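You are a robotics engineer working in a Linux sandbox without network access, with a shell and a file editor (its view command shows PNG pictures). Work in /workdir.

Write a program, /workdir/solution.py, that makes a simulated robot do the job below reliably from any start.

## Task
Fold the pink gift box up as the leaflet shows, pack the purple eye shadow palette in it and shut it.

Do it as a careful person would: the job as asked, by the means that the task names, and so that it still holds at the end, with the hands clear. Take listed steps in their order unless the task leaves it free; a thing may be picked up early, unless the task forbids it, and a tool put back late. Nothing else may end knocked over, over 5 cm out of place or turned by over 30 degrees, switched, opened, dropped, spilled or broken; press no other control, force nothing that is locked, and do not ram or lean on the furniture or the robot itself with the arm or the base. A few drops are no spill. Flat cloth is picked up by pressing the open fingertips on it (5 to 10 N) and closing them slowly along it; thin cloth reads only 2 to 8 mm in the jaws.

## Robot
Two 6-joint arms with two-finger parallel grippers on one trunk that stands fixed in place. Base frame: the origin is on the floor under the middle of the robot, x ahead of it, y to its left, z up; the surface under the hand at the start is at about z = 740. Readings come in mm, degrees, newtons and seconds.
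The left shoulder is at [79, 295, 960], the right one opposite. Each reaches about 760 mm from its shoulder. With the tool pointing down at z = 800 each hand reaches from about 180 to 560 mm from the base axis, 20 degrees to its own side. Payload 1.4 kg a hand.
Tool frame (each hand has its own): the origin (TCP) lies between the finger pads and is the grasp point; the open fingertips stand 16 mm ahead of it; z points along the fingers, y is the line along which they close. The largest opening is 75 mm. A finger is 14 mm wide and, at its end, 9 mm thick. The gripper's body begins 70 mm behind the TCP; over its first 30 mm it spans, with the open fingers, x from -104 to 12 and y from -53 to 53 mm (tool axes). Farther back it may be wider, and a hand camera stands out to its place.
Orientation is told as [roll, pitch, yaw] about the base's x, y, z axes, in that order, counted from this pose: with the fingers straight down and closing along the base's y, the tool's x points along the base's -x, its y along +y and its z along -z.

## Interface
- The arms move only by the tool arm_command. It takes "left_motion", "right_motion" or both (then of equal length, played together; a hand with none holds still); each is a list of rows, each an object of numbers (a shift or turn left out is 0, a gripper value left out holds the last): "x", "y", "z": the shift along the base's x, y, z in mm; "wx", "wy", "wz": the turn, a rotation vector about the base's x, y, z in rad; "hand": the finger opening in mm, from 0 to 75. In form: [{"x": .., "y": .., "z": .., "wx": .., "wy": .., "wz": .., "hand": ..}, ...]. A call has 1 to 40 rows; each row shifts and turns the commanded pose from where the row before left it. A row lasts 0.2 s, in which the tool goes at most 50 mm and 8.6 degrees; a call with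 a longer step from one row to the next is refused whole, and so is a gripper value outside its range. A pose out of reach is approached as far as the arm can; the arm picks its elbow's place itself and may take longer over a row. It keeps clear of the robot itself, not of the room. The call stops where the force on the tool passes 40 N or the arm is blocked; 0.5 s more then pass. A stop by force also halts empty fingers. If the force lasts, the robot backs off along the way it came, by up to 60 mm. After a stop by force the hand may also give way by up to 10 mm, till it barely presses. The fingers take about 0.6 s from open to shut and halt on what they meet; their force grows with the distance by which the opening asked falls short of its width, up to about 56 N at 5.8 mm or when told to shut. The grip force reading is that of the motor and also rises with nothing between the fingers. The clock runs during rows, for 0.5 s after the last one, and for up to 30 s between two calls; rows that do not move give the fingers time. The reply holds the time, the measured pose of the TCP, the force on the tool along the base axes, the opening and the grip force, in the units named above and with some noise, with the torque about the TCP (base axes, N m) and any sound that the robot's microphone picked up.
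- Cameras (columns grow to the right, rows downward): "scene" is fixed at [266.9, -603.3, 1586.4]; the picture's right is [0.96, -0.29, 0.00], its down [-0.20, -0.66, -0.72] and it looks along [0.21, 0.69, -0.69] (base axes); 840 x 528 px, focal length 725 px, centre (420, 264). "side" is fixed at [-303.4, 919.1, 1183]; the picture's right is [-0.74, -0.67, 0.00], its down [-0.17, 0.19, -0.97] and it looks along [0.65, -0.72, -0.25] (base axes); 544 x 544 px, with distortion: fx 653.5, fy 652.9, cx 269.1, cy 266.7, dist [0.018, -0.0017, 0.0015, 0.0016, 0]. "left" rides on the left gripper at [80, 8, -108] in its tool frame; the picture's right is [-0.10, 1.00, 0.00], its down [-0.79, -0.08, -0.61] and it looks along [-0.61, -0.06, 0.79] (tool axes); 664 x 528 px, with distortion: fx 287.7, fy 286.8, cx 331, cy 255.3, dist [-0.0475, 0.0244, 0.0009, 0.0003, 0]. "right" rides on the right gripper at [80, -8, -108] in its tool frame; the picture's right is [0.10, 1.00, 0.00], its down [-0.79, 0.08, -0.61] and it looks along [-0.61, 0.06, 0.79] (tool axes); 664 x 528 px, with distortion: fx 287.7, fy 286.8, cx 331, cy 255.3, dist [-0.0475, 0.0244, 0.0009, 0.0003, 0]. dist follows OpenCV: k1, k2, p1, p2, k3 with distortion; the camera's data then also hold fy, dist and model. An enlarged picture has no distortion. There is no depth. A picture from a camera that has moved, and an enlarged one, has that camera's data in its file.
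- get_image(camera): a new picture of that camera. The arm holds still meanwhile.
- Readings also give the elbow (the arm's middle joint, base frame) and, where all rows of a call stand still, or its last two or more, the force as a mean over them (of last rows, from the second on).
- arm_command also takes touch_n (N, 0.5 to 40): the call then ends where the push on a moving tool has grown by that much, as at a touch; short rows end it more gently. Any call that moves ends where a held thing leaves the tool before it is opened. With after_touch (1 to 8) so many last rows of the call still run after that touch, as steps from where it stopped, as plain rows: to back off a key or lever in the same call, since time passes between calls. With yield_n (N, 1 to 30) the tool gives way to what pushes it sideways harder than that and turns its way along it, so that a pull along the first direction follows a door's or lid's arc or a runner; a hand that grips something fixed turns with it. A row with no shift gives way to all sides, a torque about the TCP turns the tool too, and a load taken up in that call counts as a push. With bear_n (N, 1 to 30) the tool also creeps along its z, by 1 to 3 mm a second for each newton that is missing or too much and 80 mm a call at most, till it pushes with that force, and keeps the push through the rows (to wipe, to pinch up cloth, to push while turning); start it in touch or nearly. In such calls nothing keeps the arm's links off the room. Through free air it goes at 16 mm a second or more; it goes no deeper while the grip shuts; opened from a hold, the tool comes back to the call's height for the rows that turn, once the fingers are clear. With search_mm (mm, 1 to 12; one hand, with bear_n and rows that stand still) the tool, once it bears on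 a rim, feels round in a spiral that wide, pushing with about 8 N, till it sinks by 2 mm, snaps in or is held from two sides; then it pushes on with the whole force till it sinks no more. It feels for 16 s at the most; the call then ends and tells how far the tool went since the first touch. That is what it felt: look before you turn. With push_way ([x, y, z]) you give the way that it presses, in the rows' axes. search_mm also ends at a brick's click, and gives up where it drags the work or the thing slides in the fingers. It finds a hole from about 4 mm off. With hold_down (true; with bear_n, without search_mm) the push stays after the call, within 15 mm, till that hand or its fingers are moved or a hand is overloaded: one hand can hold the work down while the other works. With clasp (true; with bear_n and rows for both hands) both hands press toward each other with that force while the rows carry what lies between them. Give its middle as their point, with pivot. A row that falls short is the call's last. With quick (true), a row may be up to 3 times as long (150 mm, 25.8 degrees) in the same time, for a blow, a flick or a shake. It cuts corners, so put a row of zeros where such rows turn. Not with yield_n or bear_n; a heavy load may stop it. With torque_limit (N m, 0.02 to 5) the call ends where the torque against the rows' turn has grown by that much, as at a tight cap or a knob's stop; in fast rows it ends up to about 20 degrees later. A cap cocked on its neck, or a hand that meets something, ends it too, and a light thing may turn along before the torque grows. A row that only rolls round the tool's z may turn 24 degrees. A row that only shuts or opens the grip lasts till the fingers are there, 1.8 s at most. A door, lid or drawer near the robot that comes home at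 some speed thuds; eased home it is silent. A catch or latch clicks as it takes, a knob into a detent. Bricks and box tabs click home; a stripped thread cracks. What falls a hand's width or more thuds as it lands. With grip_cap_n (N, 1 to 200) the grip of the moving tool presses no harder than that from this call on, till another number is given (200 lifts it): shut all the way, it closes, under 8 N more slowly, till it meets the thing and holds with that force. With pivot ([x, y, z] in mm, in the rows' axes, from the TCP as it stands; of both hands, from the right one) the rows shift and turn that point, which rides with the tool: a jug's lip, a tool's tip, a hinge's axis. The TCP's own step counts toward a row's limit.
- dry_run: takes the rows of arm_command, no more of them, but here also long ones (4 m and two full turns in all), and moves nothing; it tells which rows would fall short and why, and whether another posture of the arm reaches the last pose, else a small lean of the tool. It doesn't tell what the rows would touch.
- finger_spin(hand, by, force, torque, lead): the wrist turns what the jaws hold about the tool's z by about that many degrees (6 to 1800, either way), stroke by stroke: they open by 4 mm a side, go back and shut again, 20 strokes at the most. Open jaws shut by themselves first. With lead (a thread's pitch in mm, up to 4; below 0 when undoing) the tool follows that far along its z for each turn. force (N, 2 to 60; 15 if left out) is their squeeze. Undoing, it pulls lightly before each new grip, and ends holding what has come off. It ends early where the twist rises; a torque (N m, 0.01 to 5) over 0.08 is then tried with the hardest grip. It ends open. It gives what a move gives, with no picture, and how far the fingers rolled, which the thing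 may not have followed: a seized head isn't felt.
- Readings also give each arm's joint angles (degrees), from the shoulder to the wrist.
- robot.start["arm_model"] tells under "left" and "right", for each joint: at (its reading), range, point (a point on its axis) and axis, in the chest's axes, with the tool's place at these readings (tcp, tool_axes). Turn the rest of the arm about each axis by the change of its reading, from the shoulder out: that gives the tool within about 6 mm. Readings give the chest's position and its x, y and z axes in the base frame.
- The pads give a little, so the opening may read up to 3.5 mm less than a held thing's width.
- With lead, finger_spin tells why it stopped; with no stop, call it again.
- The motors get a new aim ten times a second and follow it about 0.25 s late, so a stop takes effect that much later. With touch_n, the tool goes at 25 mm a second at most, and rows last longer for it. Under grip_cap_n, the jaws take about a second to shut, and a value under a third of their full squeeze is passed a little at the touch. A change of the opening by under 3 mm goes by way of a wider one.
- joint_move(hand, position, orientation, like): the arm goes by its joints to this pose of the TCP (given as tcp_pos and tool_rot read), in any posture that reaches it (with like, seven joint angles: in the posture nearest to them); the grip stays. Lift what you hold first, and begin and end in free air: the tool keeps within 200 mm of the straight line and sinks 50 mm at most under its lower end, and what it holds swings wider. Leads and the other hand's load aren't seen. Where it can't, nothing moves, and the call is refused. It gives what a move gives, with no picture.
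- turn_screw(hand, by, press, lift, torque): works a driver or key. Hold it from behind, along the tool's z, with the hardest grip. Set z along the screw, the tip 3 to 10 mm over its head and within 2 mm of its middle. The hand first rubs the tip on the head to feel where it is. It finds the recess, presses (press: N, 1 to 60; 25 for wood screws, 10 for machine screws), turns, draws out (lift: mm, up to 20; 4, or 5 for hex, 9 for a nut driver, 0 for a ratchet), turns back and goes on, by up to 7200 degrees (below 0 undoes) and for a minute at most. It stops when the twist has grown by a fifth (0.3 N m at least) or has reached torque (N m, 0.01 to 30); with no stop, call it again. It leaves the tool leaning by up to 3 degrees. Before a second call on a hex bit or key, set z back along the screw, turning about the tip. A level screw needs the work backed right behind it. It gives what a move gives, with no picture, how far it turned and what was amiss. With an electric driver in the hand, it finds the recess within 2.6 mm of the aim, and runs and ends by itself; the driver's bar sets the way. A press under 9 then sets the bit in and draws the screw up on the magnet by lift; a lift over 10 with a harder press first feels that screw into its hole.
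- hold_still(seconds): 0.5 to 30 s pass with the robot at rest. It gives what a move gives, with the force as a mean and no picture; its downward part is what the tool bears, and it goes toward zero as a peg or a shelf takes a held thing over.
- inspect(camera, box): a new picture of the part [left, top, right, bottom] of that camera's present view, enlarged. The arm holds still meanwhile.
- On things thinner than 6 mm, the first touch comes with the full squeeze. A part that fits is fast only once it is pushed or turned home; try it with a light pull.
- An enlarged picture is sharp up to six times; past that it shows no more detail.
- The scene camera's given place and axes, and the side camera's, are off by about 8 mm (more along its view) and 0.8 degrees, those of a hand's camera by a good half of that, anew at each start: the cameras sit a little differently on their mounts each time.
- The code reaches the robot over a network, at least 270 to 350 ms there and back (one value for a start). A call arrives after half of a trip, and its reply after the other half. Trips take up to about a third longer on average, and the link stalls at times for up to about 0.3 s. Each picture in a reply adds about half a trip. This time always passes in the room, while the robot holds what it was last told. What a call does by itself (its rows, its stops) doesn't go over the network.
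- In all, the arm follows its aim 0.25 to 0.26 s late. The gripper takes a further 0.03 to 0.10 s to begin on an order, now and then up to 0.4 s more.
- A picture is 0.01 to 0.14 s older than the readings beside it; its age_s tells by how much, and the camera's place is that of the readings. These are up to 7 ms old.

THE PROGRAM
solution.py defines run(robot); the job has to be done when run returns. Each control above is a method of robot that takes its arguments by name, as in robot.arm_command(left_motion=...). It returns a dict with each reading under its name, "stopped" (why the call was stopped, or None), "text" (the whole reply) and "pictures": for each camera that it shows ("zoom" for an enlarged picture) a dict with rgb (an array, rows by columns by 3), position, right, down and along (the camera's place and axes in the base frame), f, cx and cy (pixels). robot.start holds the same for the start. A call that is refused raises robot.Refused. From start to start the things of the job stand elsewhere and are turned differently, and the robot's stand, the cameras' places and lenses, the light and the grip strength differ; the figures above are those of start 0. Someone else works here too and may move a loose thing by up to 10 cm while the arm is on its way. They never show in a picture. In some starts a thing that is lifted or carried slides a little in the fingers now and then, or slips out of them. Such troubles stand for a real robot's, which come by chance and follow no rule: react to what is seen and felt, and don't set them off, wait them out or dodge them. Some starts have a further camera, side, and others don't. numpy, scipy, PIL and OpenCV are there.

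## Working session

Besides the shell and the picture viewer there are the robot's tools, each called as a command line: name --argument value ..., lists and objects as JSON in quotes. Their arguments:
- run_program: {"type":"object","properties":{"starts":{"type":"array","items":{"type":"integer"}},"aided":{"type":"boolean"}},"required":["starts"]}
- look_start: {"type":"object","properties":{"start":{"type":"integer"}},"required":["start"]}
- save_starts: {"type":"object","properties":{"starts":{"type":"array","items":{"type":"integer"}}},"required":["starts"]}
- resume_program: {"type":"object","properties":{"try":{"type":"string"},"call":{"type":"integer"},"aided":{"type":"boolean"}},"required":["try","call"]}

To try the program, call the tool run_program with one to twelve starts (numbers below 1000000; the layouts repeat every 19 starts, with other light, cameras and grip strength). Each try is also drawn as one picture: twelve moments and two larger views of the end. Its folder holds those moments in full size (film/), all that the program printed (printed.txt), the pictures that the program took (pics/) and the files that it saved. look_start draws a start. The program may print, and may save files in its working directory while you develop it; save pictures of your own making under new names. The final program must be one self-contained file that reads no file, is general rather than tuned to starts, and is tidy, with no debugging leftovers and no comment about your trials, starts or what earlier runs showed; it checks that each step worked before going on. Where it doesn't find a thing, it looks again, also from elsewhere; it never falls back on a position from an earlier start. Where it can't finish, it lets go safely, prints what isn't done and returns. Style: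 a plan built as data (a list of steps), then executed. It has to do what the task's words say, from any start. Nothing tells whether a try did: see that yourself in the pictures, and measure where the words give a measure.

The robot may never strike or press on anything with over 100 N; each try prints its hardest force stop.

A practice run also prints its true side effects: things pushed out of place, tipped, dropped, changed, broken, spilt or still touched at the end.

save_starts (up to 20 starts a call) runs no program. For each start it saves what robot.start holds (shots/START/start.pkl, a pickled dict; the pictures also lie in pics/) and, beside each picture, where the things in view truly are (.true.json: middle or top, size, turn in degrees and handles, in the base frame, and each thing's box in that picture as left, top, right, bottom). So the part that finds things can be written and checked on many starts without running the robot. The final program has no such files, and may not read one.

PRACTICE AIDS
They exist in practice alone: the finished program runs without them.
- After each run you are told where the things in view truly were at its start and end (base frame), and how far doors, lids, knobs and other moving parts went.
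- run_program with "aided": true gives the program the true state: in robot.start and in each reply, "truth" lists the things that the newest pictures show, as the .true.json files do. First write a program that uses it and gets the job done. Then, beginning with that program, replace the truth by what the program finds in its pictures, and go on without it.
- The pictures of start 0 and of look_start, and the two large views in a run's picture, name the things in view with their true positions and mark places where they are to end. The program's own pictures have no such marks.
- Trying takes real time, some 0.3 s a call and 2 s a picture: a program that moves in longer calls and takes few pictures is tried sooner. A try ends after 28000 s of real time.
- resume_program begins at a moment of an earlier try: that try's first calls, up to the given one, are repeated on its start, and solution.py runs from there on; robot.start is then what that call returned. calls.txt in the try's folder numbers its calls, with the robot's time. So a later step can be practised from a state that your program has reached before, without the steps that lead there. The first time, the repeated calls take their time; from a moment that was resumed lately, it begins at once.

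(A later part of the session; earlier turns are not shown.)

```bash
cd /workdir; for s in 1 5; do echo == $s; cut -c1-140 runs/043_start$s/say.txt | head -32; done; echo == 14; grep -v '^   [0-9]' runs/043_start14/say.txt | cut -c1-140
```

```text
== 1
0 step find the blank
3 step slide the blank to the middle
   7 press [ 1. 77.  1.] tilt 0 F [ 0.  0. -9.] w 0.2 g 42 
   8 dragged [-114.   69.    4.] tilt 2 F [ -4.  -0. -10.] w 0.2 g 43 
12 step slide the blank to the middle
   16 press [-0. 77.  2.] tilt 0 F [ 0.  0. -9.] w 0.0 g 38 
   17 dragged [-26.  75.   4.] tilt 2 F [-4.  0. -9.] w 0.0 g 38 
21 step measure the arms
59 cal 18 2.8 [355.3  84.7   3.3]
   LOOK 65 t=138 [360.  87.   4.] 
65 step put the palette aside
65 park [ 495. -110.   80.] 18.33738968605452
   70 grip [ 1. -1.  6.] tilt -30 F [-0.  0. -0.] w 53.2 g 21 
   LOOK 81 t=169 [360.  87.   4.] 
81 step put the palette aside
81 park [ 495. -110.   80.] 20.621782047862222
   86 grip [-0. -1.  3.] tilt 0 F [ 0.  0. -1.] w 53.2 g 21 
   LOOK 95 t=195 [360.  87.   4.] 
95 step put the palette aside
95 park [ 495. -110.   80.] 20.641256548256777
   100 grip [ 1. -1.  2.] tilt 0 F [-0. -0.  1.] w 53.3 g 21 
   LOOK 111 t=222 [360.  87.   4.] 
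111 step put the palette aside
111 park [ 495. -110.   80.] 20.633558095481504
   116 grip [ 1. -2.  2.] tilt 0 F [-0.  0. -0.] w 53.2 g 21 
   LOOK 125 t=248 [360.  87.   4.] 
== 5
0 step find the blank
3 step slide the blank to the middle
   7 press [-1. 78.  2.] tilt -0 F [  0.  -0. -10.] w 0.1 g 36 
   8 dragged [ 51. 144.   3.] tilt 1 F [ 2.  3. -8.] w 0.1 g 36 
12 step measure the arms
50 cal 18 2.6 [374.6 103.   38.4]
   LOOK 56 t=115 [376. 103.  38.] 
56 step put the palette aside
56 TROUBLE there is no free place for the palette
   LOOK 60 t=115 [376. 103.  38.] 
60 step put the palette aside
60 TROUBLE there is no free place for the palette
   LOOK 64 t=115 [376. 103.  38.] 
64 step put the palette aside
64 TROUBLE there is no free place for the palette
   LOOK 68 t=115 [376. 103.  38.] 
68 step put the palette aside
68 TROUBLE there is no free place for the palette
   LOOK 72 t=115 [376. 103.  38.] 
== 14
0 step find the blank
3 step slide the blank to the middle
12 step measure the arms
50 cal 18 2.8 [ 337.3  159.4 -124.1]
   LOOK 56 t=119 [ 340.  154. -126.] 
56 step put the palette aside
56 park [ 405. -170.    0.] 33.397478393888804
   LOOK 72 t=149 [ 340.  154. -126.] 
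72 step fold the first side up
   LOOK 84 t=172 [ 341.  155. -126.] sideL=12 sideR=0
84 step fold the first side up
   LOOK 94 t=197 [ 342.  156. -126.] sideL=45 sideR=0
94 step fold the first side up
98 TROUBLE the fingers missed the edge
   LOOK 103 t=218 [ 338.  144. -124.] sideL=47 sideR=0
103 step fold the first side up
   LOOK 113 t=251 [ 339.  144. -124.] sideL=82 sideR=0
113 move [382. 113.  45.]
   LOOK 122 t=277 [350.  94. -15.] sideR=0
122 move [382. 113.  45.]
   LOOK 130 t=298 [384. 104.  43.] sideR=0
130 step fold the right side up
   LOOK 140 t=320 [385. 104.  43.] sideR=12
140 step fold the right side up
   LOOK 150 t=345 [384. 102.  43.] sideR=42
150 step fold the right side up
154 TROUBLE the fingers missed the edge
   LOOK 159 t=366 [371.  90.  42.] sideR=46
159 move [382. 113.  45.]
   LOOK 167 t=387 [383. 105.  43.] sideR=46
167 step fold the right side up
   LOOK 177 t=419 [384. 104.  43.] sideR=82
177 move [342.  48.  15.]
   LOOK 187 t=442 [341.  42.  13.] fearL=-0
187 step turn the left front ear in
188 TROUBLE the right arm cannot reach [286. -66. 796.]
   LOOK 193 t=456 [341.  42.  13.] fearL=-0
193 step turn the left front ear in
194 TROUBLE the right arm cannot reach [286. -66. 796.]
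   LOOK 199 t=470 [341.  42.  13.] fearL=-0
199 step turn the left front ear in
200 TROUBLE the right arm cannot reach [286. -66. 796.]
   LOOK 205 t=483 [341.  42.  13.] fearL=-0
```

```bash
cd /workdir && ls && wc -l *.py
```

```text
__pycache__
core.py
dev.py
feas.py
job.py
lab.py
mont.py
old
pics
resume.txt
runs
see.py
shots
skills.py
solution.py
start0
vis.py
xlib.py
  302 core.py
   68 dev.py
   23 feas.py
   87 job.py
  140 lab.py
   17 mont.py
   95 see.py
  336 skills.py
    5 solution.py
  119 vis.py
   74 xlib.py
 1266 total
```

```bash
cd /workdir && cat core.py
```

```text
import numpy as np, cv2, pickle, time
from scipy.spatial.transform import Rotation

HANDS = ("left", "right")
TABLE = 740.0


def vec(*a):
    return np.array(a, float)


def sind(deg):
    return np.sin(np.radians(deg))


def cosd(deg):
    return np.cos(np.radians(deg))


def wrap(deg):
    return (deg + 180) % 360 - 180


def shift(x=0.0, y=0.0, z=0.0):
    T = np.eye(4)
    T[:3, 3] = x, y, z
    return T


def _turn(i, j, deg):
    T = np.eye(4)
    c, s = np.cos(np.radians(deg)), np.sin(np.radians(deg))
    T[i, i], T[i, j], T[j, i], T[j, j] = c, -s, s, c
    return T


def rx(deg):
    return _turn(1, 2, deg)


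def ry(deg):
    return _turn(2, 0, deg)


def rz(deg):
    return _turn(0, 1, deg)


def twist(x):
    """Pose from a shift (mm) and a rotation vector (degrees)."""
    T = shift(*x[:3])
    T[:3, :3] = cv2.Rodrigues(np.radians(np.array(x[3:6], float)))[0]
    return T


def untwist(T):
    return np.r_[T[:3, 3], np.degrees(Rotation.from_matrix(T[:3, :3]).as_rotvec())]


def inv(T):
    I = np.eye(4)
    I[:3, :3] = T[:3, :3].T
    I[:3, 3] = -T[:3, :3].T @ T[:3, 3]
    return I


def apply(T, P):
    return np.asarray(P, float) @ T[:3, :3].T + T[:3, 3]


def gap(A, B):
    """Shift and turn, in the common outer frame, that lead from pose A to pose B."""
    return np.r_[B[:3, 3] - A[:3, 3], untwist(B @ inv(A))[3:]]


def blend(A, B, u):
    d = gap(A, B) * u
    T = twist(np.r_[0, 0, 0, d[3:]]) @ A
    T[:3, 3] = A[:3, 3] + d[:3]
    return T


def flat(p):
    """Pose on the table from (x, y, heading)."""
    return shift(p[0], p[1], TABLE) @ rz(p[2])


def heading(v):
    return np.degrees(np.arctan2(v[1], v[0]))


DOWN = ry(180)
TIP = shift(z=16)
LINKS = (20.0, 264.0, 252.2, 74.0)
ELBOW_BEND = 13.76
WRIST_TO_TIP = shift(44, 0, 166.3) @ TIP
Q_LOW, Q_HIGH = vec(-148, -88, 18, -88, -88, -118), vec(148, 118, 175, 88, 88, 118)
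STIFFNESS = np.radians(vec(80, 80, 80, 10, 10, 10))
STICTION = vec(0.1, 0.3, 0.2, 0.2, 0.15, 0.15)
CAL_MEAN = np.r_[np.zeros(18), 0.05, 0.05, 0.15, 0.5, 0.5, 0.5]
CAL_SPREAD = np.r_[2, 2, 2, 4, 3, 4, 4, 4, 4, .5, .5, .5, 10, 10, 5, 1, 1, .5, .01, .08, .1, .2, .2, .01]


class Arm:
    def __init__(self, hand, start):
        self.hand, self.sign = hand, (-1 if hand == "left" else 1)
        self.root = shift(60, -300 * self.sign, 960)
        self.cal = CAL_MEAN.copy()
        along, right = vec(-0.609, 0.06 * self.sign, 0.791), vec(0.0975 * self.sign, 0.995, 0)
        along /= np.linalg.norm(along)
        right -= along * (right @ along)
        right /= np.linalg.norm(right)
        self.mount = shift(80, -8 * self.sign, -124)
        self.mount[:3, :3] = np.array([right, np.cross(along, right), along]).T
        self.read(start)
        self.aim_q = self.q.copy()
        self.bias = np.zeros(6)
        self.drag = np.zeros(6)
        self.goal, self.push = self.pose(), np.zeros(6)
        self.opening, self.lost = self.width, False

    def read(self, reply):
        h, j = self.hand, reply[self.hand + "_joint angles"]
        self.q = vec(self.sign * j[0], j[1], j[3], j[4], self.sign * (j[5] - 90), self.sign * j[6])
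        r = reply[h + "_tool_rot"]
        q = self.solve(shift(*reply[h + "_tcp_pos"]) @ rz(r[2]) @ ry(r[1]) @ rx(r[0]) @ DOWN @ TIP)
        if q is not None and np.abs(q - self.q).max() < 0.5:
            self.q = (self.q + q) / 2
        self.width = reply[h + "_grip_width"]

    def resync(self):
        self.aim_q, self.drag = self.q.copy(), np.zeros(6)
        self.goal, self.push, self.opening, self.lost = self.pose(), np.zeros(6), -9, True

    def chain(self, q):
        steps = (rz(q[0]), shift(LINKS[0]) @ ry(q[1]), shift(z=LINKS[1]) @ ry(q[2] - ELBOW_BEND),
                 shift(z=LINKS[2]) @ ry(q[3] + ELBOW_BEND), shift(z=LINKS[3]) @ rx(q[4]), rz(q[5]), WRIST_TO_TIP)
        frames = [self.root]
        for step in steps:
            frames.append(frames[-1] @ step)
        return np.array(frames[1:])

    def solve(self, T):
        w = (inv(self.root) @ T @ inv(WRIST_TO_TIP))[:3, 3]
        bearing = heading(w)
        M = (rz(-bearing) @ T)[:3, :3]
        pitch = np.arctan2(M[0, 2], M[2, 2]) % (2 * np.pi)
        r, z = np.hypot(w[0], w[1]) - LINKS[0] - LINKS[3] * np.sin(pitch), w[2] - LINKS[3] * np.cos(pitch)
        c = (r * r + z * z - LINKS[1] ** 2 - LINKS[2] ** 2) / (2 * LINKS[1] * LINKS[2])
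        if abs(c) > 1:
            return None
        elbow = np.arccos(c)
        shoulder = np.arctan2(r, z) - np.arctan2(LINKS[2] * np.sin(elbow), LINKS[1] + LINKS[2] * c)
        q = np.degrees(vec(0, shoulder, elbow, pitch - shoulder - elbow, -np.arcsin(M[1, 2]), np.arctan2(M[1, 0], M[1, 1])))
        return q + vec(bearing, 0, ELBOW_BEND, -ELBOW_BEND, 0, 0)

    def levers(self, q):
        """Joint torques (N m) for each newton at the fingertips, and those of the arm's weight."""
        C = self.chain(q)
        P, axes = C[:, :3, 3], C[np.arange(6), :3, [2, 1, 1, 1, 0, 2]]
        centres = np.array([(P[1] + P[2]) / 2, (P[2] + P[3]) / 2, (P[3] + P[4]) / 2, P[4], P[4] + 70 * axes[5]])
        weights = -9.81 * np.triu(np.ones((6, 6)))[:, 1:] * vec(1.2, 1.0, 0.45, 0.4, 0.6)
        arm = (weights[:, :, None] * (centres[None] - P[:6, None])).sum(1)
        return np.c_[np.cross(axes, P[6] - P[:6]), axes] / 1000, (axes[:, 0] * arm[:, 1] - axes[:, 1] * arm[:, 0]) / 1000

    def _slip(self, cal):
        return self.root @ twist(cal[12:18]) @ inv(self.root)

    def true_pose(self, q, torque, cal=None):
        cal = self.cal if cal is None else cal
        return self._slip(cal) @ self.chain(q + cal[:6] + cal[18:] * torque)[6]

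    def pose(self):
        J, weight = self.levers(self.q)
        return self.true_pose(self.q, weight - self.load())

    def load(self):
        """Joint torques with which the arm pushes on things."""
        lag = self.aim_q - self.bias - self.q
        return (lag - np.clip(lag, -STICTION, STICTION)) * STIFFNESS

    def camera(self, cal=None):
        return self.mount @ twist((self.cal if cal is None else cal)[6:12])

    def plan(self, T, push):
        """Motor angles at which the fingertips truly are at T, and the aim that makes them push so."""
        q = self.solve(inv(self._slip(self.cal)) @ T)
        if q is None:
            return None, None
        J, weight = self.levers(q)
        q = q - self.cal[:6] - self.cal[18:] * (weight - J @ push)
        return q, q + J @ push / STIFFNESS

    def margin(self, T, push=np.zeros(6)):
        q = self.plan(T, push)[1]
        x, _, z = apply(T, self.mount[:3, 3])
        return -99 if q is None else min((q - Q_LOW).min(), (Q_HIGH - q).min(), max(x - 160, z - 960))

    def force(self):
        """Push of the fingertips, from how far the joints lag behind their aim."""
        J = self.levers(self.q)[0][:, :3]
        w = 1 / (STICTION * STIFFNESS + 0.03)
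        return np.linalg.lstsq(J * w[:, None], (self.aim_q - self.bias - self.q) * STIFFNESS * w, rcond=None)[0]

    def wrench(self):
        return np.linalg.solve(self.levers(self.q)[0], (self.aim_q - self.bias - self.q) * STIFFNESS)


class Trouble(Exception):
    pass


class Way:
    """A way point of the fingertips."""
    def __init__(self, T, push=(0, 0, 0), opening=None, speed=60, at=None, moment=(0, 0, 0), time=0):
        lever = np.zeros(3) if at is None else at - T[:3, 3]
        self.push = np.array(push, float) if len(push) == 6 else np.r_[push, np.cross(lever, push) + moment]
        self.T, self.opening, self.speed, self.time = T, opening, speed, time


class Body:
    def __init__(self, robot):
        self.robot = robot
        self.arms = {h: Arm(h, robot.start) for h in HANDS}
        self.reply = robot.start
        self.clicks = 0

    def take(self, reply):
        self.reply = reply
        self.clicks += str(reply.get("heard")).count("click")
        for arm in self.arms.values():
            arm.read(reply)

    def _track(self, arm, ways):
        out, T, push, opening = [], arm.goal, arm.push, None
        for way in ways:
            d = gap(T, way.T)
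            n = int(np.ceil(max(1, np.linalg.norm(d[:3]) / (0.2 * way.speed), np.linalg.norm(d[3:]) / min(7, 0.07 * way.speed),
                                np.linalg.norm((way.push - push)[:3]) / 2.5, way.time / 0.2) - 1e-6))
            for u in np.arange(1, n + 1) / n:
                width = way.opening if opening is None or way.opening is None else opening + u * (way.opening - opening)
                out.append((blend(T, way.T, u), push + u * (way.push - push), width))
            T, push, opening = way.T, way.push, way.opening
        return out

    def _rows(self, arm, track):
        rows, states = [], []
        last_q, aim, drag, opening = arm.plan(arm.goal, arm.push)[0], arm.aim_q, arm.drag, arm.opening
        for T, push, width in track:
            q, want = arm.plan(T, push)
            if q is None or (want < Q_LOW - 2).any() or (want > Q_HIGH - 1).any():
                raise Trouble("the %s arm cannot reach %s" % (arm.hand, T[:3, 3].round()))
            drag = np.clip(drag + (q - last_q), -STICTION, STICTION)
            want = want + drag + arm.bias
            d = gap(arm.chain(aim)[6] @ inv(TIP), arm.chain(want)[6] @ inv(TIP))
            row = dict(zip(("x", "y", "z", "wx", "wy", "wz"), map(float, np.r_[d[:3], np.radians(d[3:])])))
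            if width is not None and (abs(width - opening) >= 3 or (width in (0, 75) and width != opening)):
                row["hand"] = opening = float(np.clip(width, 0, 75))
            rows.append(row)
            states.append((T, push, opening, want, drag))
            last_q, aim = q, want
        return rows, states

    def move(self, cap=None, **ways):
        options = {} if cap is None else {"grip_cap_n": cap}
        tracks = {h: self._track(self.arms[h], w) for h, w in ways.items()}
        n = max(map(len, tracks.values()))
        plans = {h: self._rows(self.arms[h], t + t[-1:] * (n - len(t))) for h, t in tracks.items()}
        for i in range(0, n, 40):
            self.take(self.robot.arm_command(**{h + "_motion": rows[i:i + 40] for h, (rows, _) in plans.items()}, **options))
            for h, (_, states) in plans.items():
                arm = self.arms[h]
                arm.goal, arm.push, arm.opening, arm.aim_q, arm.drag = states[min(i + 40, n) - 1]
            if self.reply["stopped"] or "short" in self.reply["text"]:
                for h in plans:
                    self.arms[h].resync()
                return False
        return True

    def wait(self, seconds):
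        self.take(self.robot.hold_still(seconds=seconds))

    def free(self, cap=None, **ways):
        """A move that ends in free air, where the readings show what the motors aim at."""
        done = self.move(cap, **ways)
        for h in ways:
            arm = self.arms[h]
            if done and arm.lost:
                arm.aim_q, arm.lost = arm.q + arm.drag + arm.bias, False
                arm.goal = arm.pose()
        return done

    def settle(self, hand, within=1.0, tries=3):
        """In free air: bring the fingertips to their goal in spite of the joints' friction."""
        arm = self.arms[hand]
        for _ in range(tries):
            if np.linalg.norm(gap(arm.pose(), arm.goal)[:3]) < within:
                break
            miss = arm.plan(arm.goal, arm.push)[0] - arm.q
            keep, arm.bias = arm.bias, arm.bias + miss
            self.move(**{hand: [Way(arm.goal, arm.push)]})
            arm.bias = keep
```

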